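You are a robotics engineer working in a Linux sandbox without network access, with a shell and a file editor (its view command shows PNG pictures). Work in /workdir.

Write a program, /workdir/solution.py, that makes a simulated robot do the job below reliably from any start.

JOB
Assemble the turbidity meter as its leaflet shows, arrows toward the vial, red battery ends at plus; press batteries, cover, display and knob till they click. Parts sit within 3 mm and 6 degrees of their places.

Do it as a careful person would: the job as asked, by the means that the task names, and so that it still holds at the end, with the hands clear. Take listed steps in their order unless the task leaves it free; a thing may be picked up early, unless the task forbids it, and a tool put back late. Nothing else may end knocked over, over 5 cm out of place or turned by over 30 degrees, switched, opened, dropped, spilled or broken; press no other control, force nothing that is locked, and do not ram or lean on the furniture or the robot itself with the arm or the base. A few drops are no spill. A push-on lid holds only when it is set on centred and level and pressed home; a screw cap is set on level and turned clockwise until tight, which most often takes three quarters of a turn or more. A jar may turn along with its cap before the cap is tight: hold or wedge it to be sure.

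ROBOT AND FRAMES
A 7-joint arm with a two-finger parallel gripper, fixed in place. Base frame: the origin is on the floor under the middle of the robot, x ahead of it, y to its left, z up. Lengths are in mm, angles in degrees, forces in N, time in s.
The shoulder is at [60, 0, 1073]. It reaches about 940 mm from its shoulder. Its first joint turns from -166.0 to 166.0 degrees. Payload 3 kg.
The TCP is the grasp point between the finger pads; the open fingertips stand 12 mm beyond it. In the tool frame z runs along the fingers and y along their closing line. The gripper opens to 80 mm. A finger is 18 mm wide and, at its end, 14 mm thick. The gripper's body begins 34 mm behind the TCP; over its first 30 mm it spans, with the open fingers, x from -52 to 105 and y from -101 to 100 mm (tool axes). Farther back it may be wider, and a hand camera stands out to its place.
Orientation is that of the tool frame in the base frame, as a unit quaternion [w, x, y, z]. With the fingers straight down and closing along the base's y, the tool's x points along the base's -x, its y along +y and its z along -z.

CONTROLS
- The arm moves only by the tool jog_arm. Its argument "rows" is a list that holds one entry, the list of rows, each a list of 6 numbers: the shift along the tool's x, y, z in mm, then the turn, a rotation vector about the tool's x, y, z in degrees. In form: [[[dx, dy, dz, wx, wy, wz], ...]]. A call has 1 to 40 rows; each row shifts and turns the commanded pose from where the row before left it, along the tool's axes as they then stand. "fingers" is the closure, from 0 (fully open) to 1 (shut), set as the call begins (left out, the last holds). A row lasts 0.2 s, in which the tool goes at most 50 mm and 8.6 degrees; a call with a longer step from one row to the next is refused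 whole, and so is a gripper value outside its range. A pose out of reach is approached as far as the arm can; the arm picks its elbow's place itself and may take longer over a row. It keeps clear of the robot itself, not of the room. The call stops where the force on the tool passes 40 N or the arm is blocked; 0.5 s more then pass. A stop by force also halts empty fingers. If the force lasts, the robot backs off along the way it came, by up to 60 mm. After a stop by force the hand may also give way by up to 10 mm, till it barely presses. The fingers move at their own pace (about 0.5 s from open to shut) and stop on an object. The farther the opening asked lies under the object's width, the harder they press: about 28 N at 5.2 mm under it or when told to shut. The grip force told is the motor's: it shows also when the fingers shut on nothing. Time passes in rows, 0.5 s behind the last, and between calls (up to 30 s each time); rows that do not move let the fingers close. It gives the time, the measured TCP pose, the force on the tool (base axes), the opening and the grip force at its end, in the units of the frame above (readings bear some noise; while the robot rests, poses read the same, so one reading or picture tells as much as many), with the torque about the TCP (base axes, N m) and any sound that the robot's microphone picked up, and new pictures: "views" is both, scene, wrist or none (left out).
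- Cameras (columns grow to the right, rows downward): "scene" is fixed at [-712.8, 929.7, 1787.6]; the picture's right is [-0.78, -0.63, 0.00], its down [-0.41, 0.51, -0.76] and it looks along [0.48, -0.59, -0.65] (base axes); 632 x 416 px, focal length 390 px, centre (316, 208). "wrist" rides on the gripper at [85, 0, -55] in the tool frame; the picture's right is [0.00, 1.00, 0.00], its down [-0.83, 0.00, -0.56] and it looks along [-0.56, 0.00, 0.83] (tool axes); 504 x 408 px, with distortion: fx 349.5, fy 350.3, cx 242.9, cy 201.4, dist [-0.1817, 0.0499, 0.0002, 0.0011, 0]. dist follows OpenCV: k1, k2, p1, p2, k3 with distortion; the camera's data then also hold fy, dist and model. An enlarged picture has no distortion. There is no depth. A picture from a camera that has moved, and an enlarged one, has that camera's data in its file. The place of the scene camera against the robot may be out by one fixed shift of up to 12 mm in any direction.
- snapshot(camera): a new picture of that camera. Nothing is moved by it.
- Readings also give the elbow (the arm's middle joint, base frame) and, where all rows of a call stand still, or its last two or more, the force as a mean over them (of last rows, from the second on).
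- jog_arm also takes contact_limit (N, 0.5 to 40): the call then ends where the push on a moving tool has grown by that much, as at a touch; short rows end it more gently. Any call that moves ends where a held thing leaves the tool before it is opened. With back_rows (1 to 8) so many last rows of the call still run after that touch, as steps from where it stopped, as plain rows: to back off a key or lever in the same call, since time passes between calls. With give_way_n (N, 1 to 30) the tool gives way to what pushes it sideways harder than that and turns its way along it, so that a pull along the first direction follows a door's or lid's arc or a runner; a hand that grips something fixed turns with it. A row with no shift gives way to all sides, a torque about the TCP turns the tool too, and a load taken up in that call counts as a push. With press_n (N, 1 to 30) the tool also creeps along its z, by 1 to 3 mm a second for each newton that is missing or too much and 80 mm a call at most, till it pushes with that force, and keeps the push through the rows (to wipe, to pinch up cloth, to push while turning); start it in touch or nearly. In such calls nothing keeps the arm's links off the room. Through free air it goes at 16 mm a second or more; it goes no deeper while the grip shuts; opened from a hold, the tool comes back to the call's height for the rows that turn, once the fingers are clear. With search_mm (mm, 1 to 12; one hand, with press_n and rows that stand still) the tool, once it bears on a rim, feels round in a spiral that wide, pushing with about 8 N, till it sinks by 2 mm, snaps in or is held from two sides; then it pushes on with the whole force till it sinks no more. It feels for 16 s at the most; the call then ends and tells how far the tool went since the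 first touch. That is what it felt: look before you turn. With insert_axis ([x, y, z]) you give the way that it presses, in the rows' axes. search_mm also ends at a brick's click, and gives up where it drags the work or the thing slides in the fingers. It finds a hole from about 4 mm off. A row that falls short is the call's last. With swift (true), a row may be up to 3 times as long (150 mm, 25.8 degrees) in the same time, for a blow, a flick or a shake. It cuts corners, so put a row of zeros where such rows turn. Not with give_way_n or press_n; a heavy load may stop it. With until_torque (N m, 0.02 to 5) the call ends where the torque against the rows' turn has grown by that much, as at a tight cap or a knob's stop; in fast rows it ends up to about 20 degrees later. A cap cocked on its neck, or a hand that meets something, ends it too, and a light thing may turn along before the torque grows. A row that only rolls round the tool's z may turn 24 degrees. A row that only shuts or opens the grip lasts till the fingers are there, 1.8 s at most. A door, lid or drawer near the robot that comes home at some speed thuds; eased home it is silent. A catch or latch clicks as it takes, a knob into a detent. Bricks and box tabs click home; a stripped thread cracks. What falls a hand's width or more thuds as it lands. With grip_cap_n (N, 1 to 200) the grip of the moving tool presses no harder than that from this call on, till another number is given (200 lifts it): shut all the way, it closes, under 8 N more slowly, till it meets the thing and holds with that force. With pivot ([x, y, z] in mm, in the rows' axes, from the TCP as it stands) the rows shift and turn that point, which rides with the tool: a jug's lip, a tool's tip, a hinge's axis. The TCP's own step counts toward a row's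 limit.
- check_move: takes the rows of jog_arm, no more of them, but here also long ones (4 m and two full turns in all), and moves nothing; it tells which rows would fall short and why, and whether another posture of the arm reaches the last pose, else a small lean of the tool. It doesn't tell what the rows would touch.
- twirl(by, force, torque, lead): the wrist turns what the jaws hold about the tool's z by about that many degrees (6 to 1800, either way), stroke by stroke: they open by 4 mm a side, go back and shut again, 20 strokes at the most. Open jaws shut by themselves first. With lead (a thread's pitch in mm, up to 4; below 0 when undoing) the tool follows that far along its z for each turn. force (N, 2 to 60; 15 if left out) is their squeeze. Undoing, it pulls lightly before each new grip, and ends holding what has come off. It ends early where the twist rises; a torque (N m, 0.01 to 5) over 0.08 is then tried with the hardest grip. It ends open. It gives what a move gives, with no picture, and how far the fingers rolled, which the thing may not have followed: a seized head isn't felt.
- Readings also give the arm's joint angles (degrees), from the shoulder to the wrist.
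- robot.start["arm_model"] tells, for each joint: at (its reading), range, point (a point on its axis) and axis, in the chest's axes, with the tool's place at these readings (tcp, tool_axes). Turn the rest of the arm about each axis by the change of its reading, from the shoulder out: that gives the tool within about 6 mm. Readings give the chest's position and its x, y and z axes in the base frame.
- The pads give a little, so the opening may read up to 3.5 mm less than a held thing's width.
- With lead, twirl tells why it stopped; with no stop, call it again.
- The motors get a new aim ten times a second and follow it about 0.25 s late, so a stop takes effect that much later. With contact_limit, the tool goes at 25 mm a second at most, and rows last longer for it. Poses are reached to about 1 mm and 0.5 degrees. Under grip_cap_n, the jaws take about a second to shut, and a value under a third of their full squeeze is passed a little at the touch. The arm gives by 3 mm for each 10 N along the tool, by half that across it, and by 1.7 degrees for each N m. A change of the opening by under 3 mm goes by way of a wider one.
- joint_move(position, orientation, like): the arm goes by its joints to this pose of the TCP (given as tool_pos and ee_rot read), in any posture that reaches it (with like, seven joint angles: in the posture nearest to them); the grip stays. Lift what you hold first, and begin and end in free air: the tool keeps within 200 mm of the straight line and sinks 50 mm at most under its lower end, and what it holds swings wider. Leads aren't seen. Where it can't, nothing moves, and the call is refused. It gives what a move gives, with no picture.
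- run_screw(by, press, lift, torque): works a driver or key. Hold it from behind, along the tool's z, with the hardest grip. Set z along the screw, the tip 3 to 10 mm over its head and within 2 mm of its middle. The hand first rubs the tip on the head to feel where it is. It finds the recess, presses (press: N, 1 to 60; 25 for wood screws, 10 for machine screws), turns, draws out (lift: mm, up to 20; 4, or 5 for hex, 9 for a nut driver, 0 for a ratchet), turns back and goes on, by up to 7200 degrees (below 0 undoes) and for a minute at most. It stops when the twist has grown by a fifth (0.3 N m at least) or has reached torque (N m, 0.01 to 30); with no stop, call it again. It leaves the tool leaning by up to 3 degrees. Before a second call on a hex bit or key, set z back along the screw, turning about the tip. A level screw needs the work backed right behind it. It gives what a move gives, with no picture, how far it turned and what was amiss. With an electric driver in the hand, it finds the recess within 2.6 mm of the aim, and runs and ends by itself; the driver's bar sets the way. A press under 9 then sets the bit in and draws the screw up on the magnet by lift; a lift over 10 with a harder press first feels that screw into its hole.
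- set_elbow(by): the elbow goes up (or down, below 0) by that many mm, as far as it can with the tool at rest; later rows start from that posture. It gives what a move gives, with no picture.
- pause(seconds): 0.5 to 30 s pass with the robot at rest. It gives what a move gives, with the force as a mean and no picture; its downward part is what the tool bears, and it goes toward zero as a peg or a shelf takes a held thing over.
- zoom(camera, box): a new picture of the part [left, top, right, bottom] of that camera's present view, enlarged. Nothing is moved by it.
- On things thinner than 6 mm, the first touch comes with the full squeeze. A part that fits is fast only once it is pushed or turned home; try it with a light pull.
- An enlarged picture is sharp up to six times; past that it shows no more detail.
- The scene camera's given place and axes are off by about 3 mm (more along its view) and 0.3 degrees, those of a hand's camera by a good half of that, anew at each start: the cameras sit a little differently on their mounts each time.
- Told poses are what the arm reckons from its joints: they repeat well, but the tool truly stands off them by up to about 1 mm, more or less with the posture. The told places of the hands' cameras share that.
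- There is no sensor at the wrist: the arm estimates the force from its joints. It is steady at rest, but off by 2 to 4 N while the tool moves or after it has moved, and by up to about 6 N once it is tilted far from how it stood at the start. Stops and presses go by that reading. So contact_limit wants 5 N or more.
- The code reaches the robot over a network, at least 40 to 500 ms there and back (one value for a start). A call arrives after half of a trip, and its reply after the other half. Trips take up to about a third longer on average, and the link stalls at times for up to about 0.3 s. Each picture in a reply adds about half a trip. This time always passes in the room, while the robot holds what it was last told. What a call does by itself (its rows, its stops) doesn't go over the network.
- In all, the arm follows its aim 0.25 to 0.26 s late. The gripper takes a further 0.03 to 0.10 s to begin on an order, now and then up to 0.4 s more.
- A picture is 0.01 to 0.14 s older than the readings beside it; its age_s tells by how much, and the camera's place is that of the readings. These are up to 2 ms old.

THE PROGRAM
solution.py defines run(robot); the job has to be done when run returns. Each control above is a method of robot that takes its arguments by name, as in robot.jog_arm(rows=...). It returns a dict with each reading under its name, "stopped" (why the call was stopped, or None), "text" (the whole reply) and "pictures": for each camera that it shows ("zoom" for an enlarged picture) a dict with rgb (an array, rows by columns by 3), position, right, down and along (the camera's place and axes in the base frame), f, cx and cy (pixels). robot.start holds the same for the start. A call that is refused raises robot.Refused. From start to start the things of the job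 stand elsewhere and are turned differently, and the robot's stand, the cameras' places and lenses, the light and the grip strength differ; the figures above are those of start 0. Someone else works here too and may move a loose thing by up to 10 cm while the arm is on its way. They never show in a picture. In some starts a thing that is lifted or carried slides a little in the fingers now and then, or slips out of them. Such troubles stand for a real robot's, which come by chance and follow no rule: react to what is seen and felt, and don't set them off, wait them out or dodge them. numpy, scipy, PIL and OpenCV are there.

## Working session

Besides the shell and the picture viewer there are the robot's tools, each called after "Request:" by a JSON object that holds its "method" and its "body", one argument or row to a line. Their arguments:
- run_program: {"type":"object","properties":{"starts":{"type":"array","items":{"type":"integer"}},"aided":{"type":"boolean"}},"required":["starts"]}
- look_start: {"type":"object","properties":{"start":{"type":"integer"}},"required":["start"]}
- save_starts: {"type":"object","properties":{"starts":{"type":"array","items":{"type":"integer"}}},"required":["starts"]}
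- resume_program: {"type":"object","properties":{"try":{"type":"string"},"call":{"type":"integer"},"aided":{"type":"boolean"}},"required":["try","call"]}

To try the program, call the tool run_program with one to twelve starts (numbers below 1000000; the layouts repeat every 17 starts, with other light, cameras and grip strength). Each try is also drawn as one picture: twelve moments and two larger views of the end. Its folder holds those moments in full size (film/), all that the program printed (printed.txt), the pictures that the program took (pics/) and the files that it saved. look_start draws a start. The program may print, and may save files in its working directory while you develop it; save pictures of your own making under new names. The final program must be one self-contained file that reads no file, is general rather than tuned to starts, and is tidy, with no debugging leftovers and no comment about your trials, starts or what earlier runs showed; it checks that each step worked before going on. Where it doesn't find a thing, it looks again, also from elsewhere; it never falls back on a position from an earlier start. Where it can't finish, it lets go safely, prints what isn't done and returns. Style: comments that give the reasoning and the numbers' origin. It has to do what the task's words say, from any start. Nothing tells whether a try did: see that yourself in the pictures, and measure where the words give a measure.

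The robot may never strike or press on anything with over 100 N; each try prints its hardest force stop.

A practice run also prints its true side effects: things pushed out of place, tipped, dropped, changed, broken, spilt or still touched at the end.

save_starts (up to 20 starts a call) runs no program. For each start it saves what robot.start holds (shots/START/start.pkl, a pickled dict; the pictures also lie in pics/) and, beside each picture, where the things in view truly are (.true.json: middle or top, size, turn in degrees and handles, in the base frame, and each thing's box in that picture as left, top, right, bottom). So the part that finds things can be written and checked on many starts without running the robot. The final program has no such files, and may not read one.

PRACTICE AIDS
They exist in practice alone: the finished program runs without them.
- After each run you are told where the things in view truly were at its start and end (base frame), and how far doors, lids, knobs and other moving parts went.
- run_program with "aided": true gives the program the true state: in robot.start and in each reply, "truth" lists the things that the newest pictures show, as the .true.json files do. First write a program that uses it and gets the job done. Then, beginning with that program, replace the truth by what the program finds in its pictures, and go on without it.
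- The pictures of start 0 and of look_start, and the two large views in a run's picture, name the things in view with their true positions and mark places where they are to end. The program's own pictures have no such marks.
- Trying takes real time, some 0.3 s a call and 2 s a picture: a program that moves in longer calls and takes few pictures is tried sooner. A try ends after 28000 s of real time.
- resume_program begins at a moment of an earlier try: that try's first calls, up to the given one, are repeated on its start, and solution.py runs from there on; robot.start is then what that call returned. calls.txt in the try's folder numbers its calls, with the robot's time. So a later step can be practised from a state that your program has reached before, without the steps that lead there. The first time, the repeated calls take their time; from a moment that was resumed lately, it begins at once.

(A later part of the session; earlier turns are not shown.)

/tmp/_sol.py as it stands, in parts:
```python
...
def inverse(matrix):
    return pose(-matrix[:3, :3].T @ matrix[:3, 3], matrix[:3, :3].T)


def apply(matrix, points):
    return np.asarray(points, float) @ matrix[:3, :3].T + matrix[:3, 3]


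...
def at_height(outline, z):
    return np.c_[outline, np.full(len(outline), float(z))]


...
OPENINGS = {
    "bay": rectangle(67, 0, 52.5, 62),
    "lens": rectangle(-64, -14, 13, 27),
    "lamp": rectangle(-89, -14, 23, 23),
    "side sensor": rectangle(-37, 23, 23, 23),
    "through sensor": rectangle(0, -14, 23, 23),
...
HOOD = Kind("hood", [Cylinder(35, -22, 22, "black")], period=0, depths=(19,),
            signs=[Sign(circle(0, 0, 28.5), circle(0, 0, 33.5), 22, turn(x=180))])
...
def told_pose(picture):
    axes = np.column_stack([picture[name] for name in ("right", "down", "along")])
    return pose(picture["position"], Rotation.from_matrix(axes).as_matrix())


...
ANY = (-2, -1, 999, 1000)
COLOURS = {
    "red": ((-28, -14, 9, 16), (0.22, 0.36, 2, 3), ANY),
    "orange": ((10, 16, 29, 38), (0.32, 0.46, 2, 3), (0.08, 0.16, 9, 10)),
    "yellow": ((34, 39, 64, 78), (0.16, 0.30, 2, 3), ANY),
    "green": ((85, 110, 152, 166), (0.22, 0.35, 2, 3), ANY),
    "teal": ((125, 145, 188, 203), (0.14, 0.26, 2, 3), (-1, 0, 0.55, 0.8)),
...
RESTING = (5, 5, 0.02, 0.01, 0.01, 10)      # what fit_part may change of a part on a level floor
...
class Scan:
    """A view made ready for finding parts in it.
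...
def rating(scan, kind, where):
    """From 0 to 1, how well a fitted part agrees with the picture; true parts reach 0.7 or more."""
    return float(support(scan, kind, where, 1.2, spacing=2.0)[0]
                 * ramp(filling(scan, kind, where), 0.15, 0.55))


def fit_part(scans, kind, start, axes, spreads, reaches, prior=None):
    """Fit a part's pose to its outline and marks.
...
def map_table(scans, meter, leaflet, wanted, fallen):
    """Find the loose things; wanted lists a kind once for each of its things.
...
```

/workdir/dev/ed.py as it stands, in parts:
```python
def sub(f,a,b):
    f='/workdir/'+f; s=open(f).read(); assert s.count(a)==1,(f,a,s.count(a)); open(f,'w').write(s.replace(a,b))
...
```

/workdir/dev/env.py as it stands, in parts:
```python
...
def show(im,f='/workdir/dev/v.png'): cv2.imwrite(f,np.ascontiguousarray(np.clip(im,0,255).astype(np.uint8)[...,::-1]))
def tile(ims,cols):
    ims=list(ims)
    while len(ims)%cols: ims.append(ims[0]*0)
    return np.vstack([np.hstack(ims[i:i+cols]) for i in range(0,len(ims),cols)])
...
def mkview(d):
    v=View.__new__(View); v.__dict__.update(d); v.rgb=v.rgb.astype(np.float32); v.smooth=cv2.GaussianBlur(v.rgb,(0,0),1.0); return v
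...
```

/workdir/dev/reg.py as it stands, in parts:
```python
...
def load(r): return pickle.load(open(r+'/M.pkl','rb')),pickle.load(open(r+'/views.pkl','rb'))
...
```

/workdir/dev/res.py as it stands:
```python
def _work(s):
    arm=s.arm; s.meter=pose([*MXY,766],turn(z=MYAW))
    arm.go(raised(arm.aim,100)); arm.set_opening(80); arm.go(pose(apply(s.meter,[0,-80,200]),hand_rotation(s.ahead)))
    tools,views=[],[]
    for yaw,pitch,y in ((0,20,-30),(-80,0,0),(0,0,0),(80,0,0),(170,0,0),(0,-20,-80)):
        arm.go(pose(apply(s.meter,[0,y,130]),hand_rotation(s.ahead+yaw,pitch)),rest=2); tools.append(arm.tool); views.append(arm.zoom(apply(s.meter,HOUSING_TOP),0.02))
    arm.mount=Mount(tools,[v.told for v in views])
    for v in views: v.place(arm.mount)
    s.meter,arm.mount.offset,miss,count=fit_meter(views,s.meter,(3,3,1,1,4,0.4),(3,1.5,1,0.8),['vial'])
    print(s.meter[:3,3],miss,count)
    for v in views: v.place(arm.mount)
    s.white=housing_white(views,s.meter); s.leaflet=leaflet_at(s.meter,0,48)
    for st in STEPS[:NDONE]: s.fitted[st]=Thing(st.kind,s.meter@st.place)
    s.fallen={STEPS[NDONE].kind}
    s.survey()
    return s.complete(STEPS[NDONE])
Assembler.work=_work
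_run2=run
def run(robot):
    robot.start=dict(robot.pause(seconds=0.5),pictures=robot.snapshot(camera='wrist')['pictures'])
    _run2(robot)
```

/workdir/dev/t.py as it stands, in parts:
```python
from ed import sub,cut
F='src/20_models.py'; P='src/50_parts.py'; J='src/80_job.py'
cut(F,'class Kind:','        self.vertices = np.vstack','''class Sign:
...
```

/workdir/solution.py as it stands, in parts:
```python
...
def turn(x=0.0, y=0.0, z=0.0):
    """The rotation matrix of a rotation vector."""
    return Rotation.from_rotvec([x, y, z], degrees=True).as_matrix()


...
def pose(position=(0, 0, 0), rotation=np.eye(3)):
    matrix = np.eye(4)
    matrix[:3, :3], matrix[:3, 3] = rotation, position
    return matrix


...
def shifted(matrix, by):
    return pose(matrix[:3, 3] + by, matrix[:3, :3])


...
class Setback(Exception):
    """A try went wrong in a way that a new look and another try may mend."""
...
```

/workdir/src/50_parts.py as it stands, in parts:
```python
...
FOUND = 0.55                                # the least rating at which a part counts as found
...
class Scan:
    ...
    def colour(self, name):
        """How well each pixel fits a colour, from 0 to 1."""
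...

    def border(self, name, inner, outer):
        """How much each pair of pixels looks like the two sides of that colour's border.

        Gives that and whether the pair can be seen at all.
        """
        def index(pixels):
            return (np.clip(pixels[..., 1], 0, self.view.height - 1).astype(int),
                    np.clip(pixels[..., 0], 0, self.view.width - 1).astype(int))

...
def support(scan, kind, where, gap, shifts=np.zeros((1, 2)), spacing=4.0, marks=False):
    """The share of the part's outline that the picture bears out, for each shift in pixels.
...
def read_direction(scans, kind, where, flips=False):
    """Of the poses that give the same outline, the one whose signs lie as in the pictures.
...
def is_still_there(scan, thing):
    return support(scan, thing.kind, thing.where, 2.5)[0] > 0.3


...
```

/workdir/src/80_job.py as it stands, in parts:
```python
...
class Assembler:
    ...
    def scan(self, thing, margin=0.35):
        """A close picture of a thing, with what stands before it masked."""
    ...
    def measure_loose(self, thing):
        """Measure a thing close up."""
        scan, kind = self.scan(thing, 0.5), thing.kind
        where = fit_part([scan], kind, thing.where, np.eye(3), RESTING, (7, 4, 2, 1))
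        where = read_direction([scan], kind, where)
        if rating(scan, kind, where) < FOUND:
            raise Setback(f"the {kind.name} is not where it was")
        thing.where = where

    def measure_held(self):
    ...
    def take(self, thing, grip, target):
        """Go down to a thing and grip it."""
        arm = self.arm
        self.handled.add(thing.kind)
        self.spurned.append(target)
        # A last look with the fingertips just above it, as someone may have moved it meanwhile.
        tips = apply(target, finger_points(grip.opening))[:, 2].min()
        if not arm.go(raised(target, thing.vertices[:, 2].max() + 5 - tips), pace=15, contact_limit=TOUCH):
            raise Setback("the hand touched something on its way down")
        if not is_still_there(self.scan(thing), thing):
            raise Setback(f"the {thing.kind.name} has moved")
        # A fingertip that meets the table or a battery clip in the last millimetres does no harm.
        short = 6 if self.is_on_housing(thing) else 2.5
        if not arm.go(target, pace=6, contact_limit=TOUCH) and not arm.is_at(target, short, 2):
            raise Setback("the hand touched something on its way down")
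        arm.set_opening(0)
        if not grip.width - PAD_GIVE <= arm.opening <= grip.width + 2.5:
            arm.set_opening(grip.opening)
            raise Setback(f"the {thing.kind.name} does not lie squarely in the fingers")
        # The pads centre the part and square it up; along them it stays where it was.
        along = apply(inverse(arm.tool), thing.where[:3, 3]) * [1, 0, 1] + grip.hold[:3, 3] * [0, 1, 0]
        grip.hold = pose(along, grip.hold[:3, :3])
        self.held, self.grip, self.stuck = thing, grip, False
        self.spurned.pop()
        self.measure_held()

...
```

View /workdir/dev/v.png

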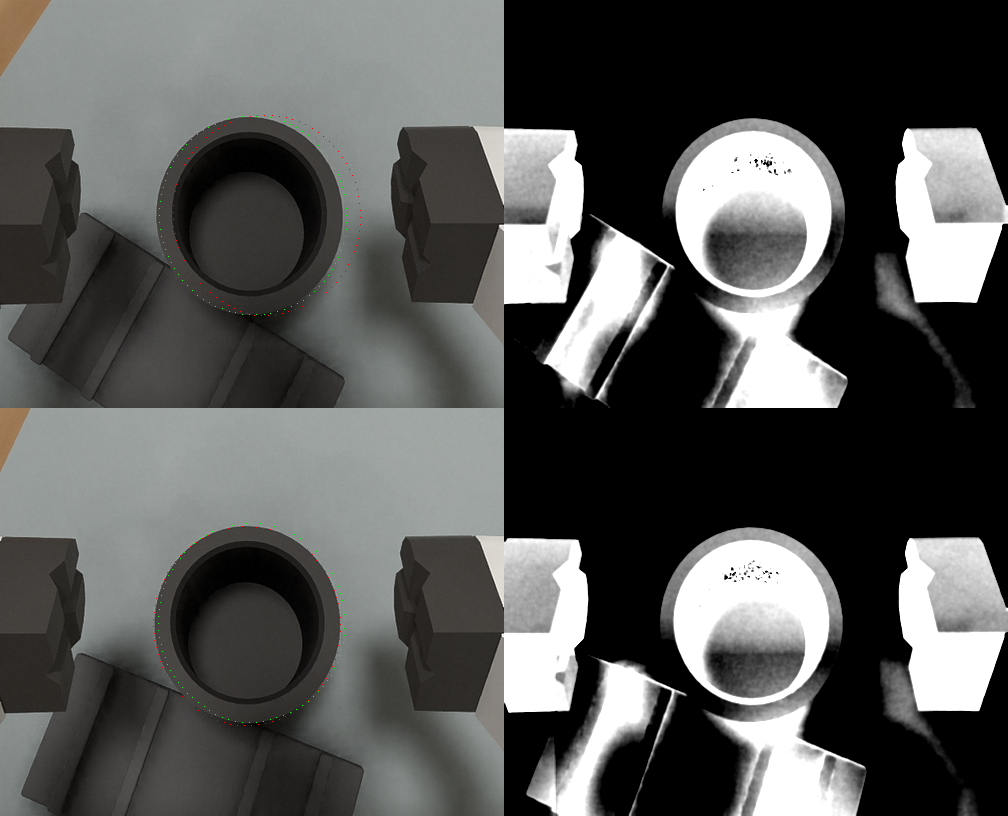

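```bash
cd /workdir/dev; export OMP_NUM_THREADS=1; cat > t4.py <<'E'
from env import *
from multiprocessing import Pool
cv2.setNumThreads(1)
def one(R):
    V=pickle.load(open(R+'/views.pkl','rb')); M,white,leaf=pickle.load(open(R+'/M.pkl','rb'))
    idx=[i for i,(t,d) in enumerate(V) if t=='survey'][:5]
    tr=[t for i in idx for t in V[i][1]['truth'] if t['name']=='light hood']
    if not tr: return R[-12:],'no truth'
    c=np.array(tr[0]['centre']); out=[R[-12:]]
    covers=[apply(M,at_height(o,0)) for o in OPENINGS.values()]
    for rng in ((0.3,0.45),(0.45,0.65)):
        COLOURS['black']=(ANY,(-1,0,0.4,0.6),(-1,0,*rng))
        scans=[Scan(mkview(V[i][1]),white,covers) for i in idx]
        map_table(scans,M,leaf,[HOOD],{HOOD})
        a=[(s,np.linalg.norm(t.where[:3,3]-c),t.upright) for s,t in map_table.all]
        best=max([x for x in a if x[1]<6 and x[2]],default=(0,0))
        out.append('true %.2f (%.1f mm) near %.2f false %.2f |'%(best[0],best[1],max([x[0] for x in a if x[1]<30 and not (x[1]<6 and x[2])],default=0),max([x[0] for x in a if x[1]>=30],default=0)))
        for i,(t,d) in enumerate(V):
            if t=='hover hood' and d.get('start') is not None:
                sc=Scan(mkview(d),white); w=fit_part([sc],HOOD,d['start'],np.eye(3),RESTING,(7,4,2,1)); h=[t for t in d['truth'] if t['name']=='light hood'][0]
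                out.append('hov %.2f %.1f ||'%(rating(sc,HOOD,w),np.linalg.norm((w[:3,3]-h['centre'])[:2]))); break
    return out
if __name__=='__main__':
    Rs=[r for r in sorted(glob.glob('../runs/02[0-7]*')) if os.path.exists(r+'/views.pkl')]
    with Pool(2) as P:
        for r in P.imap(one,Rs): print(*r,flush=True)
E
time timeout 570 python t4.py
```

```text
020_start120 true 1.00 (1.5 mm) near 0.69 false 0.42 | hov 1.00 1.2 || true 1.00 (1.5 mm) near 0.78 false 0.54 | hov 1.00 1.2 ||
020_start121 true 0.99 (0.8 mm) near 0.58 false 0.52 | hov 1.00 0.5 || true 0.99 (0.8 mm) near 0.68 false 0.51 | hov 1.00 0.5 ||
020_start122 true 0.91 (0.7 mm) near 0.35 false 0.34 | true 1.00 (0.7 mm) near 0.44 false 0.50 |
020_start123 true 1.00 (1.1 mm) near 0.40 false 0.48 | true 1.00 (1.1 mm) near 0.45 false 0.50 |
020_start124 true 1.00 (0.7 mm) near 0.53 false 0.43 | hov 1.00 0.7 || true 1.00 (0.7 mm) near 0.65 false 0.53 | hov 1.00 0.7 ||
020_start125 true 0.98 (1.8 mm) near 0.55 false 0.53 | hov 1.00 1.6 || true 1.00 (1.8 mm) near 0.62 false 0.59 | hov 1.00 1.6 ||
021_start126 true 0.00 (2.0 mm) near 0.00 false 0.39 | true 0.00 (2.0 mm) near 0.00 false 0.52 |
021_start127 true 0.98 (2.0 mm) near 0.64 false 0.44 | true 1.00 (2.0 mm) near 0.76 false 0.51 |
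021_start128 true 0.96 (1.7 mm) near 0.52 false 0.36 | true 0.98 (1.7 mm) near 0.62 false 0.52 |
021_start129 true 0.98 (0.7 mm) near 0.47 false 0.33 | true 1.00 (0.7 mm) near 0.43 false 0.48 |
021_start130 true 0.96 (1.6 mm) near 0.32 false 0.47 | true 1.00 (1.6 mm) near 0.45 false 0.51 |
021_start131 true 1.00 (1.3 mm) near 0.54 false 0.49 | true 1.00 (1.3 mm) near 0.61 false 0.59 |
022_start126 true 0.00 (2.3 mm) near 0.24 false 0.39 | true 0.00 (2.4 mm) near 0.00 false 0.53 |
022_start127 true 0.96 (1.5 mm) near 0.66 false 0.45 | hov 1.00 0.9 || true 1.00 (1.5 mm) near 0.77 false 0.53 | hov 1.00 0.9 ||
022_start128 true 0.97 (1.7 mm) near 0.50 false 0.34 | true 0.99 (1.7 mm) near 0.65 false 0.52 |
022_start129 true 0.95 (0.3 mm) near 0.47 false 0.36 | hov 0.99 0.9 || true 1.00 (0.3 mm) near 0.44 false 0.46 | hov 1.00 0.9 ||
022_start130 true 0.93 (1.3 mm) near 0.37 false 0.48 | true 1.00 (1.4 mm) near 0.49 false 0.51 |
022_start131 true 1.00 (1.5 mm) near 0.54 false 0.49 | true 1.00 (1.5 mm) near 0.60 false 0.58 |
023_start126 true 0.00 (2.2 mm) near 0.00 false 0.45 | true 0.00 (2.2 mm) near 0.00 false 0.54 |
023_start130 true 0.94 (1.2 mm) near 0.38 false 0.46 | true 1.00 (1.2 mm) near 0.49 false 0.50 |
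023_start131 true 1.00 (1.6 mm) near 0.54 false 0.55 | true 1.00 (1.6 mm) near 0.59 false 0.61 |
023_start132 true 1.00 (0.5 mm) near 0.43 false 0.00 | true 1.00 (0.5 mm) near 0.58 false 0.43 |
023_start133 true 0.99 (0.8 mm) near 0.46 false 0.39 | true 1.00 (0.8 mm) near 0.47 false 0.52 |
027_start140 true 0.92 (1.4 mm) near 0.46 false 0.43 | hov 0.96 1.2 || true 1.00 (1.4 mm) near 0.53 false 0.49 | hov 1.00 1.2 ||
027_start141 true 0.99 (0.4 mm) near 0.62 false 0.52 | hov 1.00 0.6 || true 0.99 (0.4 mm) near 0.76 false 0.53 | hov 1.00 0.6 ||
027_start142 true 0.98 (0.7 mm) near 0.57 false 0.43 | hov 1.00 0.4 || true 0.99 (0.7 mm) near 0.71 false 0.56 | hov 1.00 0.4 ||
027_start143 true 0.00 (5.1 mm) near 0.00 false 0.41 | hov 0.99 0.5 || true 0.00 (5.0 mm) near 0.00 false 0.54 | hov 0.99 0.5 ||
027_start144 true 0.95 (1.1 mm) near 0.70 false 0.47 | hov 0.99 0.5 || true 0.95 (1.1 mm) near 0.75 false 0.61 | hov 0.99 0.5 ||
027_start145 true 0.99 (0.7 mm) near 0.51 false 0.41 | hov 1.00 0.9 || true 1.00 (0.7 mm) near 0.69 false 0.52 | hov 1.00 0.9 ||
027_start146 true 0.97 (0.6 mm) near 0.42 false 0.41 | hov 1.00 0.7 || true 1.00 (0.6 mm) near 0.49 false 0.48 | hov 1.00 0.7 ||
027_start147 true 0.94 (1.3 mm) near 0.37 false 0.35 | hov 1.00 0.6 || true 1.00 (1.3 mm) near 0.49 false 0.50 | hov 1.00 0.6 ||
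027_start148 true 1.00 (1.0 mm) near 0.47 false 0.46 | hov 1.00 0.3 || true 1.00 (1.0 mm) near 0.54 false 0.60 | hov 1.00 0.3 ||
027_start149 true 1.00 (0.9 mm) near 0.52 false 0.32 | hov 1.00 0.4 || true 1.00 (0.9 mm) near 0.59 false 0.48 | hov 1.00 0.4 ||
027_start200 true 0.99 (1.3 mm) near 0.51 false 0.40 | hov 1.00 1.3 || true 1.00 (1.3 mm) near 0.62 false 0.50 | hov 1.00 1.3 ||
027_start210 true 1.00 (0.7 mm) near 0.56 false 0.39 | hov 1.00 0.6 || true 1.00 (0.7 mm) near 0.71 false 0.56 | hov 1.00 0.6 ||
real	4m57.443s
user	9m26.887s
sys	0m4.601s
```

```bash
cd /workdir/dev; export OMP_NUM_THREADS=1; python - <<'E'
from ed import *
sub('src/50_parts.py','''    def border(self, name, inner, outer):''','''    def with_glare(self):
        """Let black look grey, as it does where it mirrors the light.

        Shadows look so too, so this is only for a thing whose place is known already.
        """
        self.known["black"] = np.maximum(self.colour("black"), self.colour("grey"))
        return self

    def border(self, name, inner, outer):''')
sub('src/80_job.py','''        scan, kind = self.scan(thing, 0.5), thing.kind
        where = fit_part([scan], kind, thing.where, np.eye(3), RESTING, (7, 4, 2, 1))
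        where = read_direction([scan], kind, where)
        if rating(scan, kind, where) < FOUND:
            raise Setback(f"the {kind.name} is not where it was")
        thing.where = where
''','''        scan, kind = self.scan(thing, 0.5).with_glare(), thing.kind
        where = fit_part([scan], kind, thing.where, np.eye(3), RESTING, (7, 4, 2, 1))
        where = read_direction([scan], kind, where)
        if rating(scan, kind, where) >= FOUND:
            thing.where = where
        # A fallen part was measured from four sides, which outweighs one unclear picture.
        elif not (kind in self.fallen and is_still_there(scan, thing)):
            raise Setback(f"the {kind.name} is not where it was")
''')
sub('src/80_job.py','''        if not is_still_there(self.scan(thing), thing):''','''        if not is_still_there(self.scan(thing).with_glare(), thing):''')
E
cat > t5.py <<'E'
from env import *
rng=np.random.default_rng(0)
R='../runs/031_start312/'
V=pickle.load(open(R+'views.pkl','rb')); M,white,leaf=pickle.load(open(R+'M.pkl','rb'))
w0=pose([686.68,-101.73,764.88],turn(x=172.5))
for i in (15,25):
    sc=Scan(mkview(V[i][1]),white).with_glare(); w=fit_part([sc],HOOD,w0,np.eye(3),RESTING,(7,4,2,1)); print(w[:3,3],rating(sc,HOOD,w),support(sc,HOOD,w0,2.5))
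for R in sorted(glob.glob('../runs/02[0-9]*')):
    if not os.path.exists(R+'/views.pkl'): continue
    V=pickle.load(open(R+'/views.pkl','rb')); M,white,leaf=pickle.load(open(R+'/M.pkl','rb')); o=[]
    for i,(t,d) in enumerate(V):
        if t=='hover hood' and d.get('start') is not None:
            sc=Scan(mkview(d),white).with_glare(); w=fit_part([sc],HOOD,d['start'],np.eye(3),RESTING,(7,4,2,1)); h=[t for t in d['truth'] if t['name']=='light hood'][0]
            neg=[support(sc,HOOD,shifted(w,turn(z=a)@[20,0,0]),2.5)[0] for a in range(0,360,45)]
            o.append('%.2f %.1f neg %.2f |'%(rating(sc,HOOD,w),np.linalg.norm((w[:3,3]-h['centre'])[:2]),max(neg)))
    if o: print(R[-12:],*o[:6])
E
python t5.py; cd ..; sh dev/mk.sh; (echo "MXY=(769,111); MYAW=-90; NDONE=10"; cat dev/res.py) >> solution.py
```

```text
[ 686.06 -102.39  764.88] 0.7506814002990723 [0.77]
[ 685.39 -102.71  764.88] 0.7709729075431824 [0.79]
020_start120 1.00 1.2 neg 0.40 |
020_start121 1.00 0.5 neg 0.36 |
020_start124 1.00 0.7 neg 0.28 |
020_start125 1.00 1.6 neg 0.35 | 1.00 1.4 neg 0.32 | 1.00 1.4 neg 0.41 |
022_start127 1.00 0.9 neg 0.27 |
022_start129 1.00 0.9 neg 0.26 |
027_start140 1.00 1.2 neg 0.23 |
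027_start141 1.00 0.6 neg 0.48 |
027_start142 1.00 0.4 neg 0.38 |
027_start143 0.99 0.5 neg 0.35 | 1.00 0.2 neg 0.26 |
027_start144 0.99 0.5 neg 0.23 |
027_start145 1.00 0.9 neg 0.23 |
027_start146 1.00 0.7 neg 0.22 | 1.00 0.8 neg 0.29 |
027_start147 1.00 0.6 neg 0.24 | 1.00 0.5 neg 0.21 | 1.00 0.8 neg 0.25 | 1.00 0.8 neg 0.23 | 1.00 0.7 neg 0.23 | 1.00 0.7 neg 0.16 |
027_start148 1.00 0.3 neg 0.45 | 0.82 0.2 neg 0.38 |
027_start149 1.00 0.4 neg 0.49 |
027_start200 1.00 1.3 neg 0.38 | 1.00 1.3 neg 0.44 | 1.00 1.2 neg 0.37 |
027_start210 1.00 0.6 neg 0.34 |
029_start200 0.89 0.8 neg 0.43 | 1.00 1.2 neg 0.44 |
```

Request:
{"method": "resume_program", "body": {
  "try": "030_start312",
  "call": 318,
  "aided": true
}}

```text
start 312: the program ran to its end; ended at 822 s after 99 calls; force stops 0; side effects: none; picture: runs/032_start312/film.png
truly, at the start (base frame, mm): lamp block middle [694.0, 239.0, 758.0], turned -2.0 degrees; sensor block middle [624.0, 139.0, 758.0], turned -105.0 degrees; sensor block middle [748.0, 398.0, 758.0], turned 105.0 degrees; lens block middle [753.0, 262.0, 758.0], turned 39.0 degrees; sealed sample vial middle [786.0, -92.0, 769.0], turned 164.0 degrees; light hood middle [818.0, -169.0, 762.0], turned -40.0 degrees; green battery middle [707.0, -204.0, 747.0], turned -18.0 degrees; green battery middle [631.0, -204.0, 747.0], turned -177.0 degrees; battery cover middle [646.0, 7.0, 747.0], turned -95.0 degrees; display module middle [726.0, -68.0, 747.0], turned 174.0 degrees; battery rest middle [684.0, -135.0, 743.0], turned -90.0 degrees
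truly, at the end (base frame, mm): lamp block middle [755.0, 200.0, 766.0], turned -90.0 degrees; sensor block middle [792.0, 147.0, 766.0], turned 180.0 degrees; sensor block middle [756.0, 111.0, 766.0], turned 90.0 degrees; lens block middle [755.0, 175.0, 766.0], turned 90.0 degrees; light hood middle [756.0, 148.0, 788.0], turned -9.0 degrees; battery cover middle [769.0, 44.0, 773.0], turned -90.0 degrees; display module middle [797.0, 190.0, 773.0], turned -90.0 degrees; zero knob middle [796.0, 102.0, 774.0], turned 21.0 degrees; leaflet middle [928.0, 183.0, 873.0], turned -90.0 degrees; battery rest middle [683.0, -136.0, 743.0], turned -90.0 degrees
[770.31 110.04 766.85] 0.125053386980483 693
The meter is assembled.
```

```bash
cd /workdir/dev; export OMP_NUM_THREADS=1; grep -v "^   [0-9]" ../runs/032_start312/log.txt | cut -c1-150; cat > t6.py <<'E'
from env import *
import collections
D=collections.defaultdict(list)
for R in sorted(glob.glob('../runs/0[23][0-9]*')):
    if not os.path.exists(R+'/views.pkl'): continue
    V=pickle.load(open(R+'/views.pkl','rb')); M,white,leaf=pickle.load(open(R+'/M.pkl','rb')); o=[]
    for i,(t,d) in enumerate(V):
        if t=='last hood':
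            h=[t for t in d['truth'] if t['name']=='light hood']
            if not h or np.linalg.norm(d['where'][:3,3]-h[0]['centre'])>4: continue
            for g in (0,1):
                sc=Scan(mkview(d),white)
                if g: sc.with_glare()
                for r in (0,20,40):
                    D[g,r]+=[support(sc,HOOD,shifted(d['where'],turn(z=a)@[r,0,0]),2.5)[0] for a in range(0,360 if r else 1,45)]
for k,v in sorted(D.items()): print(k,len(v),np.percentile(v,[0,10,50,90,100]),'>0.3: %.2f'%np.mean(np.array(v)>0.3))
E
python t6.py
```

```text
 inspect hood #14 [212, -84, -2] z axis [ 0.   -0.12 -0.99] err [ 1.62 -1.26  0.75] yaw 0 tilt 173 
survey 2 [('batt', 247, -85, -23), ('hood', 212, -84, -2)] leaflet [-73.27  64.27 -22.99]
===== hood
 ASIDE hood
 plan hood [212, -84, -2] w 35 o 47 cost 5.5+51.2 yaw -70->180 lean 55->29 drop 0 [ 140. -110.   -8.] up 0.0
 hover hood #15 [-0.83 -0.42 -0.  ] err [ 0.79 -1.68  0.75] yaw 0 tilt 173
 last #16 0.83 err [ 0.79 -1.68  0.75] yaw 0 tilt 173
 seen [-0.84 -0.66  0.77] -0.2
 held #17 [0. 0. 0.] [0. 0. 0.] err [ 1.19 -1.54  0.73] yaw 0 tilt 173
 seen [-0.89 -0.68  0.77] -0.4
 held #18 [0. 0. 0.] [0. 0. 0.] err [ 1.57 -0.6   0.37] yaw 0 tilt 90
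 done not yet
===== hood
 ASIDE hood
 plan hood [140, -110, -8] w 35 o 47 cost 4.6+0.8 yaw 0->120 lean 30->60 drop 0 [   0. -130.   -4.] up 1.0
 hover hood #19 [-1.44 -2.51 -0.  ] err [ 0.76 -1.39  0.35] yaw 0 tilt 90
 last #20 1.00 err [ 0.76 -1.39  0.35] yaw 0 tilt 90
 seen [-0.35 -0.64  0.67] -0.3
 held #21 [0. 0. 0.] [0. 0. 0.] err [ 0.77 -1.01  1.35] yaw 0 tilt 90
 seen [-0.47 -0.64  0.79] -0.3
 held #22 [0. 0. 0.] [0. 0. 0.] err [0.77 1.59 0.93] yaw 0 tilt 0
 done not yet
===== hood
 plan hood [0, -130, -4] w 35 o 47 cost 0.0+0.0 yaw 90->90 lean 0->0 drop 0  
 hover hood #23 [ 1.51 -1.63 -0.  ] err [ 1.82 -0.5   0.85] yaw 0 tilt 0
 last #24 1.00 err [ 1.82 -0.5   0.85] yaw 0 tilt 0
 seen [-1.17 -0.57  0.84] -1.0
 held #25 [0. 0. 0.] [0. 0. 0.] err [ 0.69 -0.5   0.85] yaw 0 tilt 0
 seen [-1.25 -0.51  0.89] -1.0
 held #26 [0. 0. 0.] [0. 0. 0.] err [ 0.76 -0.72  0.55] yaw 0 tilt 0
 meter [ 0.18 -0.   -0.  ]
 seated #28 [-0.7   1.02 -0.99]
 done err [ 0.33 -0.95  0.85] yaw 0 tilt 0
(0, 0) 28 [0.41 0.88 1.   1.   1.  ] >0.3: 1.00
(0, 20) 224 [0.   0.07 0.15 0.33 0.53] >0.3: 0.14
(0, 40) 224 [0.   0.   0.04 0.21 0.63] >0.3: 0.03
(1, 0) 28 [0.71 0.88 1.   1.   1.  ] >0.3: 1.00
(1, 20) 224 [0.01 0.09 0.19 0.38 0.62] >0.3: 0.22
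(1, 40) 224 [0.   0.01 0.09 0.27 0.66] >0.3: 0.06
```

```bash
cd /workdir; cat src/*.py > solution.py; cp solution.py dev/final_c.py; python -m py_compile solution.py; awk 'length>110' solution.py; diff dev/final_b.py solution.py
```

```text
627a628,635
>     def with_glare(self):
>         """Let black look grey, as it does where it mirrors the light.
> 
>         Shadows look so too, so this is only for a thing whose place is known already.
>         """
>         self.known["black"] = np.maximum(self.colour("black"), self.colour("grey"))
>         return self
> 
1580c1588
<         scan, kind = self.scan(thing, 0.5), thing.kind
---
>         scan, kind = self.scan(thing, 0.5).with_glare(), thing.kind
1583c1591,1594
<         if rating(scan, kind, where) < FOUND:
---
>         if rating(scan, kind, where) >= FOUND:
>             thing.where = where
>         # A fallen part was measured from four sides, which outweighs one unclear picture.
>         elif not (kind in self.fallen and is_still_there(scan, thing)):
1585d1595
<         thing.where = where
1703c1713
<         if not is_still_there(self.scan(thing), thing):
---
>         if not is_still_there(self.scan(thing).with_glare(), thing):
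```

Request:
{"method": "run_program", "body": {
  "starts": [318,319,320,321,322,323,324,325,326,327,328,329]
}}

```text
start 318: the program ran to its end; ended at 460 s after 267 calls; force stops 0; side effects: none; picture: runs/033_start318/film.png
truly, at the start (base frame, mm): lamp block middle [426.0, 385.0, 758.0], turned 167.0 degrees; sensor block middle [331.0, 472.0, 758.0], turned -128.0 degrees; sensor block middle [310.0, 416.0, 758.0], turned -62.0 degrees; lens block middle [265.0, 471.0, 758.0], turned 87.0 degrees; sealed sample vial middle [595.0, 399.0, 769.0], turned -22.0 degrees; light hood middle [490.0, 239.0, 762.0], turned -113.0 degrees; green battery middle [592.0, 249.0, 753.0], turned 72.0 degrees; green battery middle [643.0, 210.0, 747.0], turned -111.0 degrees; battery cover middle [530.0, 330.0, 747.0], turned -64.0 degrees; display module middle [315.0, 742.0, 747.0], turned 134.0 degrees; battery rest middle [579.0, 247.0, 743.0], turned -45.0 degrees; leaflet middle [613.0, 579.0, 873.0], turned -44.0 degrees
truly, at the end (base frame, mm): lamp block middle [392.0, 534.0, 766.0], turned -45.0 degrees; sensor block middle [455.0, 471.0, 766.0], turned 135.0 degrees; sensor block middle [455.0, 523.0, 766.0], turned -135.0 degrees; lens block middle [410.0, 516.0, 766.0], turned 135.0 degrees; light hood middle [429.0, 497.0, 788.0], turned -112.0 degrees; battery cover middle [513.0, 433.0, 773.0], turned -45.0 degrees; display module middle [429.0, 556.0, 773.0], turned -45.0 degrees; zero knob middle [491.0, 494.0, 774.0], turned -141.0 degrees; leaflet middle [613.0, 579.0, 873.0], turned -44.0 degrees; battery rest middle [577.0, 248.0, 743.0], turned -45.0 degrees
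The meter is assembled.

start 319: the program ran to its end; ended at 461 s after 286 calls; force stops 0; side effects: none; picture: runs/033_start319/film.png
truly, at the start (base frame, mm): lamp block middle [836.0, 210.0, 758.0], turned -16.0 degrees; sensor block middle [737.0, 125.0, 758.0], turned -61.0 degrees; sensor block middle [654.0, 234.0, 758.0], turned 61.0 degrees; lens block middle [654.0, 50.0, 758.0], turned -167.0 degrees; sealed sample vial middle [798.0, -202.0, 769.0], turned 147.0 degrees; light hood middle [790.0, -294.0, 762.0], turned -34.0 degrees; green battery middle [719.0, -219.0, 747.0], turned -107.0 degrees; battery cover middle [651.0, -67.0, 747.0], turned -169.0 degrees; display module middle [762.0, 183.0, 747.0], turned -55.0 degrees; zero knob middle [663.0, 174.0, 748.0], turned 17.0 degrees
truly, at the end (base frame, mm): lamp block middle [755.0, 50.0, 766.0], turned -90.0 degrees; sensor block middle [755.0, -39.0, 766.0], turned 90.0 degrees; sensor block middle [792.0, -2.0, 766.0], turned -180.0 degrees; lens block middle [755.0, 25.0, 766.0], turned -90.0 degrees; light hood middle [755.0, -2.0, 788.0], turned -34.0 degrees; battery cover middle [769.0, -106.0, 773.0], turned -90.0 degrees; display module middle [797.0, 40.0, 773.0], turned -90.0 degrees; zero knob middle [796.0, -48.0, 774.0], turned 22.0 degrees; leaflet middle [940.0, -58.0, 873.0], turned -91.0 degrees; battery rest middle [684.0, -285.0, 743.0], turned -90.0 degrees
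The meter is assembled.

start 320: the program ran to its end; ended at 636 s after 337 calls; force stops 0; side effects: none; picture: runs/033_start320/film.png
truly, at the start (base frame, mm): lamp block middle [382.0, 446.0, 758.0], turned -100.0 degrees; sensor block middle [258.0, 601.0, 758.0], turned 19.0 degrees; sensor block middle [295.0, 743.0, 758.0], turned 127.0 degrees; lens block middle [330.0, 807.0, 758.0], turned 157.0 degrees; sealed sample vial middle [610.0, 461.0, 769.0], turned -55.0 degrees; light hood middle [560.0, 409.0, 762.0], turned 79.0 degrees; green battery middle [646.0, 394.0, 747.0], turned -157.0 degrees; green battery middle [672.0, 318.0, 747.0], turned 9.0 degrees; battery cover middle [469.0, 353.0, 747.0], turned 52.0 degrees; display module middle [216.0, 650.0, 747.0], turned -152.0 degrees; zero knob middle [337.0, 687.0, 748.0], turned 48.0 degrees; leaflet middle [577.0, 687.0, 873.0], turned -44.0 degrees
truly, at the end (base frame, mm): lamp block middle [392.0, 604.0, 766.0], turned -45.0 degrees; sensor block middle [455.0, 594.0, 766.0], turned -135.0 degrees; sensor block middle [455.0, 541.0, 766.0], turned 135.0 degrees; lens block middle [410.0, 587.0, 766.0], turned 135.0 degrees; light hood middle [430.0, 568.0, 788.0], turned 78.0 degrees; battery cover middle [513.0, 504.0, 773.0], turned 135.0 degrees; display module middle [429.0, 627.0, 773.0], turned -45.0 degrees; zero knob middle [491.0, 564.0, 774.0], turned 48.0 degrees; leaflet middle [577.0, 687.0, 873.0], turned -44.0 degrees; battery rest middle [579.0, 318.0, 743.0], turned -45.0 degrees
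lens: the lens block is not where it was; looking again.
lamp: the lamp block is not where it was; looking again.
The meter is assembled.

start 321: the program ran to its end; ended at 479 s after 266 calls; force stops 0; side effects: none; picture: runs/033_start321/film.png
truly, at the start (base frame, mm): lamp block middle [290.0, 461.0, 758.0], turned -35.0 degrees; sensor block middle [359.0, 597.0, 758.0], turned 75.0 degrees; sensor block middle [162.0, 630.0, 758.0], turned -77.0 degrees; lens block middle [262.0, 572.0, 758.0], turned -161.0 degrees; sealed sample vial middle [582.0, 320.0, 769.0], turned 13.0 degrees; light hood middle [475.0, 267.0, 762.0], turned 6.0 degrees; green battery middle [722.0, 307.0, 747.0], turned 129.0 degrees; green battery middle [603.0, 379.0, 747.0], turned -70.0 degrees; battery cover middle [378.0, 423.0, 747.0], turned -64.0 degrees; display module middle [271.0, 684.0, 747.0], turned 86.0 degrees; zero knob middle [303.0, 632.0, 748.0], turned -97.0 degrees; battery rest middle [579.0, 247.0, 743.0], turned -45.0 degrees
truly, at the end (base frame, mm): lamp block middle [392.0, 534.0, 766.0], turned -45.0 degrees; sensor block middle [456.0, 471.0, 766.0], turned 135.0 degrees; sensor block middle [456.0, 523.0, 766.0], turned -135.0 degrees; lens block middle [410.0, 516.0, 766.0], turned 135.0 degrees; light hood middle [430.0, 497.0, 788.0], turned 7.0 degrees; battery cover middle [513.0, 433.0, 773.0], turned -44.0 degrees; display module middle [429.0, 556.0, 773.0], turned -45.0 degrees; zero knob middle [491.0, 494.0, 774.0], turned -99.0 degrees; leaflet middle [605.0, 594.0, 873.0], turned -45.0 degrees; battery rest middle [579.0, 247.0, 743.0], turned -45.0 degrees
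The meter is assembled.

start 322: the program ran to its end; ended at 548 s after 339 calls; force stops 0; side effects: none; picture: runs/033_start322/film.png
truly, at the start (base frame, mm): lamp block middle [259.0, 656.0, 758.0], turned -155.0 degrees; sensor block middle [346.0, 724.0, 758.0], turned 111.0 degrees; sensor block middle [312.0, 549.0, 758.0], turned -45.0 degrees; lens block middle [292.0, 488.0, 758.0], turned 128.0 degrees; sealed sample vial middle [597.0, 323.0, 769.0], turned -46.0 degrees; light hood middle [388.0, 287.0, 762.0], turned 160.0 degrees; green battery middle [663.0, 230.0, 747.0], turned -170.0 degrees; green battery middle [511.0, 228.0, 747.0], turned -153.0 degrees; battery cover middle [493.0, 302.0, 747.0], turned 146.0 degrees; display module middle [251.0, 570.0, 747.0], turned -32.0 degrees; zero knob middle [547.0, 377.0, 748.0], turned 167.0 degrees; leaflet middle [555.0, 569.0, 873.0], turned -45.0 degrees; battery rest middle [544.0, 212.0, 743.0], turned -45.0 degrees
truly, at the end (base frame, mm): lamp block middle [357.0, 499.0, 766.0], turned -46.0 degrees; sensor block middle [420.0, 435.0, 766.0], turned 135.0 degrees; sensor block middle [420.0, 488.0, 766.0], turned -135.0 degrees; lens block middle [375.0, 481.0, 766.0], turned 135.0 degrees; light hood middle [393.0, 461.0, 788.0], turned 161.0 degrees; battery cover middle [477.0, 398.0, 773.0], turned 135.0 degrees; display module middle [394.0, 521.0, 773.0], turned -45.0 degrees; zero knob middle [455.0, 458.0, 774.0], turned 166.0 degrees; leaflet middle [555.0, 569.0, 873.0], turned -45.0 degrees; battery rest middle [544.0, 212.0, 743.0], turned -45.0 degrees
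The meter is assembled.

start 323: the program ran to its end; ended at 508 s after 276 calls; force stops 0; side effects: none; picture: runs/033_start323/film.png
truly, at the start (base frame, mm): lamp block middle [658.0, 381.0, 758.0], turned -95.0 degrees; sensor block middle [367.0, 663.0, 758.0], turned -179.0 degrees; sensor block middle [422.0, 552.0, 758.0], turned -129.0 degrees; lens block middle [311.0, 573.0, 758.0], turned 133.0 degrees; sealed sample vial middle [720.0, 396.0, 769.0], turned -54.0 degrees; light hood middle [710.0, 195.0, 762.0], turned 179.0 degrees; green battery middle [733.0, 330.0, 747.0], turned 97.0 degrees; green battery middle [752.0, 277.0, 747.0], turned 35.0 degrees; battery cover middle [608.0, 324.0, 747.0], turned 28.0 degrees; display module middle [427.0, 725.0, 747.0], turned -156.0 degrees
truly, at the end (base frame, mm): lamp block middle [498.0, 570.0, 766.0], turned -44.0 degrees; sensor block middle [562.0, 507.0, 766.0], turned 135.0 degrees; sensor block middle [561.0, 558.0, 766.0], turned -135.0 degrees; lens block middle [516.0, 552.0, 766.0], turned 135.0 degrees; light hood middle [535.0, 532.0, 788.0], turned 179.0 degrees; battery cover middle [619.0, 469.0, 773.0], turned -45.0 degrees; display module middle [535.0, 592.0, 773.0], turned -45.0 degrees; zero knob middle [597.0, 529.0, 774.0], turned -87.0 degrees; leaflet middle [704.0, 604.0, 873.0], turned -46.0 degrees
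The meter is assembled.

start 324: the program ran to its end; ended at 455 s after 279 calls; force stops 0; side effects: none; picture: runs/033_start324/film.png
truly, at the start (base frame, mm): lamp block middle [188.0, 491.0, 758.0], turned 68.0 degrees; sensor block middle [316.0, 585.0, 758.0], turned 159.0 degrees; sensor block middle [145.0, 517.0, 758.0], turned 12.0 degrees; lens block middle [214.0, 687.0, 758.0], turned 11.0 degrees; sealed sample vial middle [521.0, 331.0, 769.0], turned -155.0 degrees; light hood middle [644.0, 340.0, 762.0], turned 125.0 degrees; green battery middle [469.0, 197.0, 747.0], turned 118.0 degrees; green battery middle [550.0, 197.0, 747.0], turned 15.0 degrees; battery cover middle [419.0, 305.0, 747.0], turned -88.0 degrees; display module middle [291.0, 430.0, 747.0], turned -41.0 degrees; zero knob middle [321.0, 366.0, 748.0], turned -20.0 degrees
truly, at the end (base frame, mm): lamp block middle [322.0, 534.0, 766.0], turned -45.0 degrees; sensor block middle [385.0, 523.0, 766.0], turned -135.0 degrees; sensor block middle [385.0, 472.0, 766.0], turned 136.0 degrees; lens block middle [339.0, 517.0, 766.0], turned -45.0 degrees; light hood middle [359.0, 498.0, 788.0], turned 125.0 degrees; battery cover middle [442.0, 434.0, 773.0], turned -45.0 degrees; display module middle [358.0, 557.0, 773.0], turned -45.0 degrees; zero knob middle [420.0, 494.0, 774.0], turned -21.0 degrees; leaflet middle [518.0, 604.0, 873.0], turned -44.0 degrees; battery rest middle [508.0, 247.0, 743.0], turned -45.0 degrees
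The meter is assembled.

start 325: the program ran to its end; ended at 632 s after 404 calls; force stops 0; side effects: none; picture: runs/033_start325/film.png
truly, at the start (base frame, mm): lamp block middle [460.0, 451.0, 758.0], turned 43.0 degrees; sensor block middle [226.0, 763.0, 758.0], turned -24.0 degrees; sensor block middle [324.0, 468.0, 758.0], turned -171.0 degrees; lens block middle [279.0, 651.0, 758.0], turned 59.0 degrees; sealed sample vial middle [496.0, 416.0, 769.0], turned -97.0 degrees; light hood middle [612.0, 378.0, 762.0], turned -116.0 degrees; green battery middle [556.0, 265.0, 747.0], turned 51.0 degrees; green battery middle [421.0, 333.0, 747.0], turned 61.0 degrees; battery cover middle [386.0, 401.0, 747.0], turned -41.0 degrees; display module middle [250.0, 708.0, 747.0], turned 134.0 degrees; zero knob middle [124.0, 639.0, 748.0], turned 50.0 degrees; battery rest middle [502.0, 310.0, 743.0], turned -41.0 degrees; leaflet middle [526.0, 667.0, 873.0], turned -44.0 degrees
truly, at the end (base frame, mm): lamp block middle [322.0, 605.0, 766.0], turned -45.0 degrees; sensor block middle [384.0, 542.0, 766.0], turned 135.0 degrees; sensor block middle [385.0, 594.0, 766.0], turned -136.0 degrees; lens block middle [339.0, 587.0, 766.0], turned 135.0 degrees; light hood middle [359.0, 568.0, 788.0], turned -164.0 degrees; battery cover middle [442.0, 504.0, 773.0], turned -45.0 degrees; display module middle [358.0, 627.0, 773.0], turned -45.0 degrees; zero knob middle [420.0, 564.0, 774.0], turned 50.0 degrees; leaflet middle [526.0, 667.0, 873.0], turned -44.0 degrees; battery rest middle [502.0, 310.0, 743.0], turned -41.0 degrees
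hood: the hood is not in the fingers; looking again.
hood: the hood is not in the fingers; looking again.
The meter is assembled.

start 326: the program ran to its end; ended at 499 s after 303 calls; force stops 0; side effects: none; picture: runs/033_start326/film.png
truly, at the start (base frame, mm): lamp block middle [696.0, 328.0, 758.0], turned 37.0 degrees; sensor block middle [706.0, 137.0, 758.0], turned -125.0 degrees; sensor block middle [628.0, 280.0, 758.0], turned -16.0 degrees; lens block middle [666.0, -54.0, 758.0], turned -102.0 degrees; sealed sample vial middle [810.0, -122.0, 769.0], turned -125.0 degrees; light hood middle [648.0, 93.0, 762.0], turned -2.0 degrees; battery cover middle [711.0, -165.0, 747.0], turned -3.0 degrees; display module middle [646.0, 168.0, 747.0], turned -28.0 degrees; zero knob middle [779.0, 127.0, 748.0], turned 116.0 degrees
truly, at the end (base frame, mm): lamp block middle [755.0, 100.0, 766.0], turned -90.0 degrees; sensor block middle [792.0, 47.0, 766.0], turned -180.0 degrees; sensor block middle [755.0, 10.0, 766.0], turned 90.0 degrees; lens block middle [756.0, 75.0, 766.0], turned -90.0 degrees; light hood middle [756.0, 49.0, 788.0], turned -3.0 degrees; battery cover middle [769.0, -56.0, 773.0], turned -90.0 degrees; display module middle [797.0, 90.0, 773.0], turned -91.0 degrees; zero knob middle [796.0, 2.0, 774.0], turned 110.0 degrees; leaflet middle [941.0, -4.0, 873.0], turned -90.0 degrees; battery rest middle [684.0, -235.0, 743.0], turned -90.0 degrees
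The meter is assembled.

start 327: the program ran to its end; ended at 450 s after 296 calls; force stops 0; side effects: none; picture: runs/033_start327/film.png
truly, at the start (base frame, mm): lamp block middle [307.0, 546.0, 758.0], turned -80.0 degrees; sensor block middle [320.0, 600.0, 758.0], turned -142.0 degrees; sensor block middle [217.0, 724.0, 758.0], turned 145.0 degrees; lens block middle [283.0, 789.0, 758.0], turned 141.0 degrees; sealed sample vial middle [533.0, 416.0, 769.0], turned -137.0 degrees; light hood middle [419.0, 455.0, 762.0], turned -81.0 degrees; green battery middle [710.0, 327.0, 747.0], turned 48.0 degrees; green battery middle [450.0, 370.0, 747.0], turned -69.0 degrees; battery cover middle [635.0, 404.0, 747.0], turned -13.0 degrees; display module middle [293.0, 648.0, 747.0], turned 41.0 degrees; zero knob middle [348.0, 679.0, 748.0], turned 27.0 degrees; battery rest middle [579.0, 317.0, 743.0], turned -45.0 degrees
truly, at the end (base frame, mm): lamp block middle [393.0, 605.0, 766.0], turned -45.0 degrees; sensor block middle [455.0, 594.0, 766.0], turned -135.0 degrees; sensor block middle [456.0, 542.0, 766.0], turned 134.0 degrees; lens block middle [410.0, 587.0, 766.0], turned 135.0 degrees; light hood middle [429.0, 568.0, 788.0], turned -81.0 degrees; battery cover middle [513.0, 504.0, 773.0], turned 135.0 degrees; display module middle [429.0, 627.0, 773.0], turned -45.0 degrees; zero knob middle [491.0, 564.0, 774.0], turned 9.0 degrees; leaflet middle [590.0, 675.0, 873.0], turned -45.0 degrees; battery rest middle [579.0, 317.0, 743.0], turned -45.0 degrees
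The meter is assembled.

start 328: the program ran to its end; ended at 447 s after 287 calls; force stops 0; side effects: none; picture: runs/033_start328/film.png
truly, at the start (base frame, mm): lamp block middle [293.0, 720.0, 758.0], turned -138.0 degrees; sensor block middle [337.0, 629.0, 758.0], turned 120.0 degrees; sensor block middle [390.0, 473.0, 758.0], turned 114.0 degrees; lens block middle [297.0, 516.0, 758.0], turned 108.0 degrees; sealed sample vial middle [590.0, 458.0, 769.0], turned -31.0 degrees; light hood middle [667.0, 312.0, 762.0], turned 5.0 degrees; green battery middle [653.0, 403.0, 747.0], turned 67.0 degrees; green battery middle [602.0, 251.0, 747.0], turned 153.0 degrees; battery cover middle [505.0, 394.0, 747.0], turned -173.0 degrees; display module middle [312.0, 796.0, 747.0], turned 61.0 degrees; battery rest middle [579.0, 317.0, 743.0], turned -45.0 degrees
truly, at the end (base frame, mm): lamp block middle [392.0, 605.0, 766.0], turned -45.0 degrees; sensor block middle [456.0, 542.0, 766.0], turned 135.0 degrees; sensor block middle [455.0, 594.0, 766.0], turned -134.0 degrees; lens block middle [411.0, 587.0, 766.0], turned 135.0 degrees; light hood middle [429.0, 568.0, 788.0], turned 4.0 degrees; battery cover middle [513.0, 504.0, 773.0], turned 135.0 degrees; display module middle [429.0, 627.0, 773.0], turned -45.0 degrees; zero knob middle [491.0, 564.0, 774.0], turned -40.0 degrees; leaflet middle [586.0, 672.0, 873.0], turned -45.0 degrees; battery rest middle [579.0, 317.0, 743.0], turned -45.0 degrees
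The meter is assembled.

start 329: the program ran to its end; ended at 588 s after 357 calls; force stops 0; side effects: none; picture: runs/033_start329/film.png
truly, at the start (base frame, mm): lamp block middle [694.0, 239.0, 758.0], turned -2.0 degrees; sensor block middle [624.0, 139.0, 758.0], turned -105.0 degrees; sensor block middle [747.0, 398.0, 758.0], turned 105.0 degrees; lens block middle [753.0, 262.0, 758.0], turned 39.0 degrees; sealed sample vial middle [786.0, -92.0, 769.0], turned 164.0 degrees; light hood middle [818.0, -168.0, 762.0], turned -40.0 degrees; green battery middle [707.0, -204.0, 747.0], turned -18.0 degrees; green battery middle [631.0, -203.0, 747.0], turned -177.0 degrees; battery cover middle [646.0, 7.0, 747.0], turned -95.0 degrees; display module middle [726.0, -67.0, 747.0], turned 174.0 degrees; zero knob middle [778.0, -13.0, 748.0], turned 23.0 degrees; battery rest middle [684.0, -135.0, 743.0], turned -90.0 degrees
truly, at the end (base frame, mm): lamp block middle [755.0, 200.0, 766.0], turned -90.0 degrees; sensor block middle [792.0, 148.0, 766.0], turned -180.0 degrees; sensor block middle [755.0, 111.0, 766.0], turned 90.0 degrees; lens block middle [755.0, 175.0, 766.0], turned 90.0 degrees; light hood middle [756.0, 147.0, 788.0], turned -44.0 degrees; battery cover middle [769.0, 44.0, 773.0], turned -90.0 degrees; display module middle [797.0, 190.0, 773.0], turned -90.0 degrees; zero knob middle [796.0, 102.0, 774.0], turned 21.0 degrees; leaflet middle [928.0, 184.0, 873.0], turned -90.0 degrees; battery rest middle [684.0, -135.0, 743.0], turned -90.0 degrees
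rear battery: the battery is not in the fingers; looking again.
The meter is assembled.
```

```bash
cd /workdir/dev; export OMP_NUM_THREADS=1; ls ../runs/033_start318/film; cat > ver.py <<'E'
from env import *
C={318:(513,433,-45),319:(769,-106,-90),320:(513,504,-45),321:(513,433,-45),322:(477,398,-45),323:(619,469,-45),324:(442,434,-45),325:(442,504,-45),326:(769,-56,-90),327:(513,504,-45),328:(513,504,-45),329:(769,44,-90)}
def rect(f,M,xs,ys,z):
    j=json.load(open(f[:-3]+'json')); im=cv2.imread(f)[...,::-1]
    g=np.stack([*np.meshgrid(xs,ys),np.full((len(ys),len(xs)),z)],-1)
    l=apply(inverse(told_pose(j)),apply(M,g)); p=(l[...,:2]/np.maximum(l[...,2:],1)*j['f']+[j['cx'],j['cy']]).astype(np.float32)
    return cv2.remap(np.ascontiguousarray(im),p[...,0],p[...,1],cv2.INTER_LINEAR)
A=[];B=[]
for s,(x,y,a) in C.items():
    M=pose([x,y,766],turn(z=a))@pose([-67,0,0]); best=None; vial=None
    fs=sorted(glob.glob('../runs/033_start%d/pics/*_zoom.png'%s))
    for f in fs:
        r=rect(f,M,np.arange(27,112,.27),np.arange(45,-45,-.27),-4); h=cv2.cvtColor(r,cv2.COLOR_RGB2HSV)
        g=(h[...,0]>45)&(h[...,0]<85)&(h[...,1]>80)&(h[...,2]>25); n=min(g[:166].sum(),g[166:].sum())
        if n>2500 and (best is None or n>0.8*best[0]): best=(max(n,best[0] if best else 0),r,f)
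    r=best[1].copy(); cv2.putText(r,'%d %s'%(s,best[2][-12:-9]),(3,14),0,.5,(255,0,255),2); A.append(r)
    r=np.vstack([rect(f,M,np.arange(-110,110,.7),np.arange(75,-55,-.7),18) for f in (fs[-2],fs[-1])]); cv2.putText(r,'%d'%s,(3,14),0,.5,(255,0,255),2); B.append(r)
show(tile(A,4),'v.png'); show(tile(B,4),'v2.png')
E
python ver.py
```

```text
00_0s.png
01_22s.png
02_53s.png
03_100s.png
04_119s.png
05_147s.png
06_174s.png
07_223s.png
08_268s.png
09_318s.png
10_397s.png
11_460s.png
```

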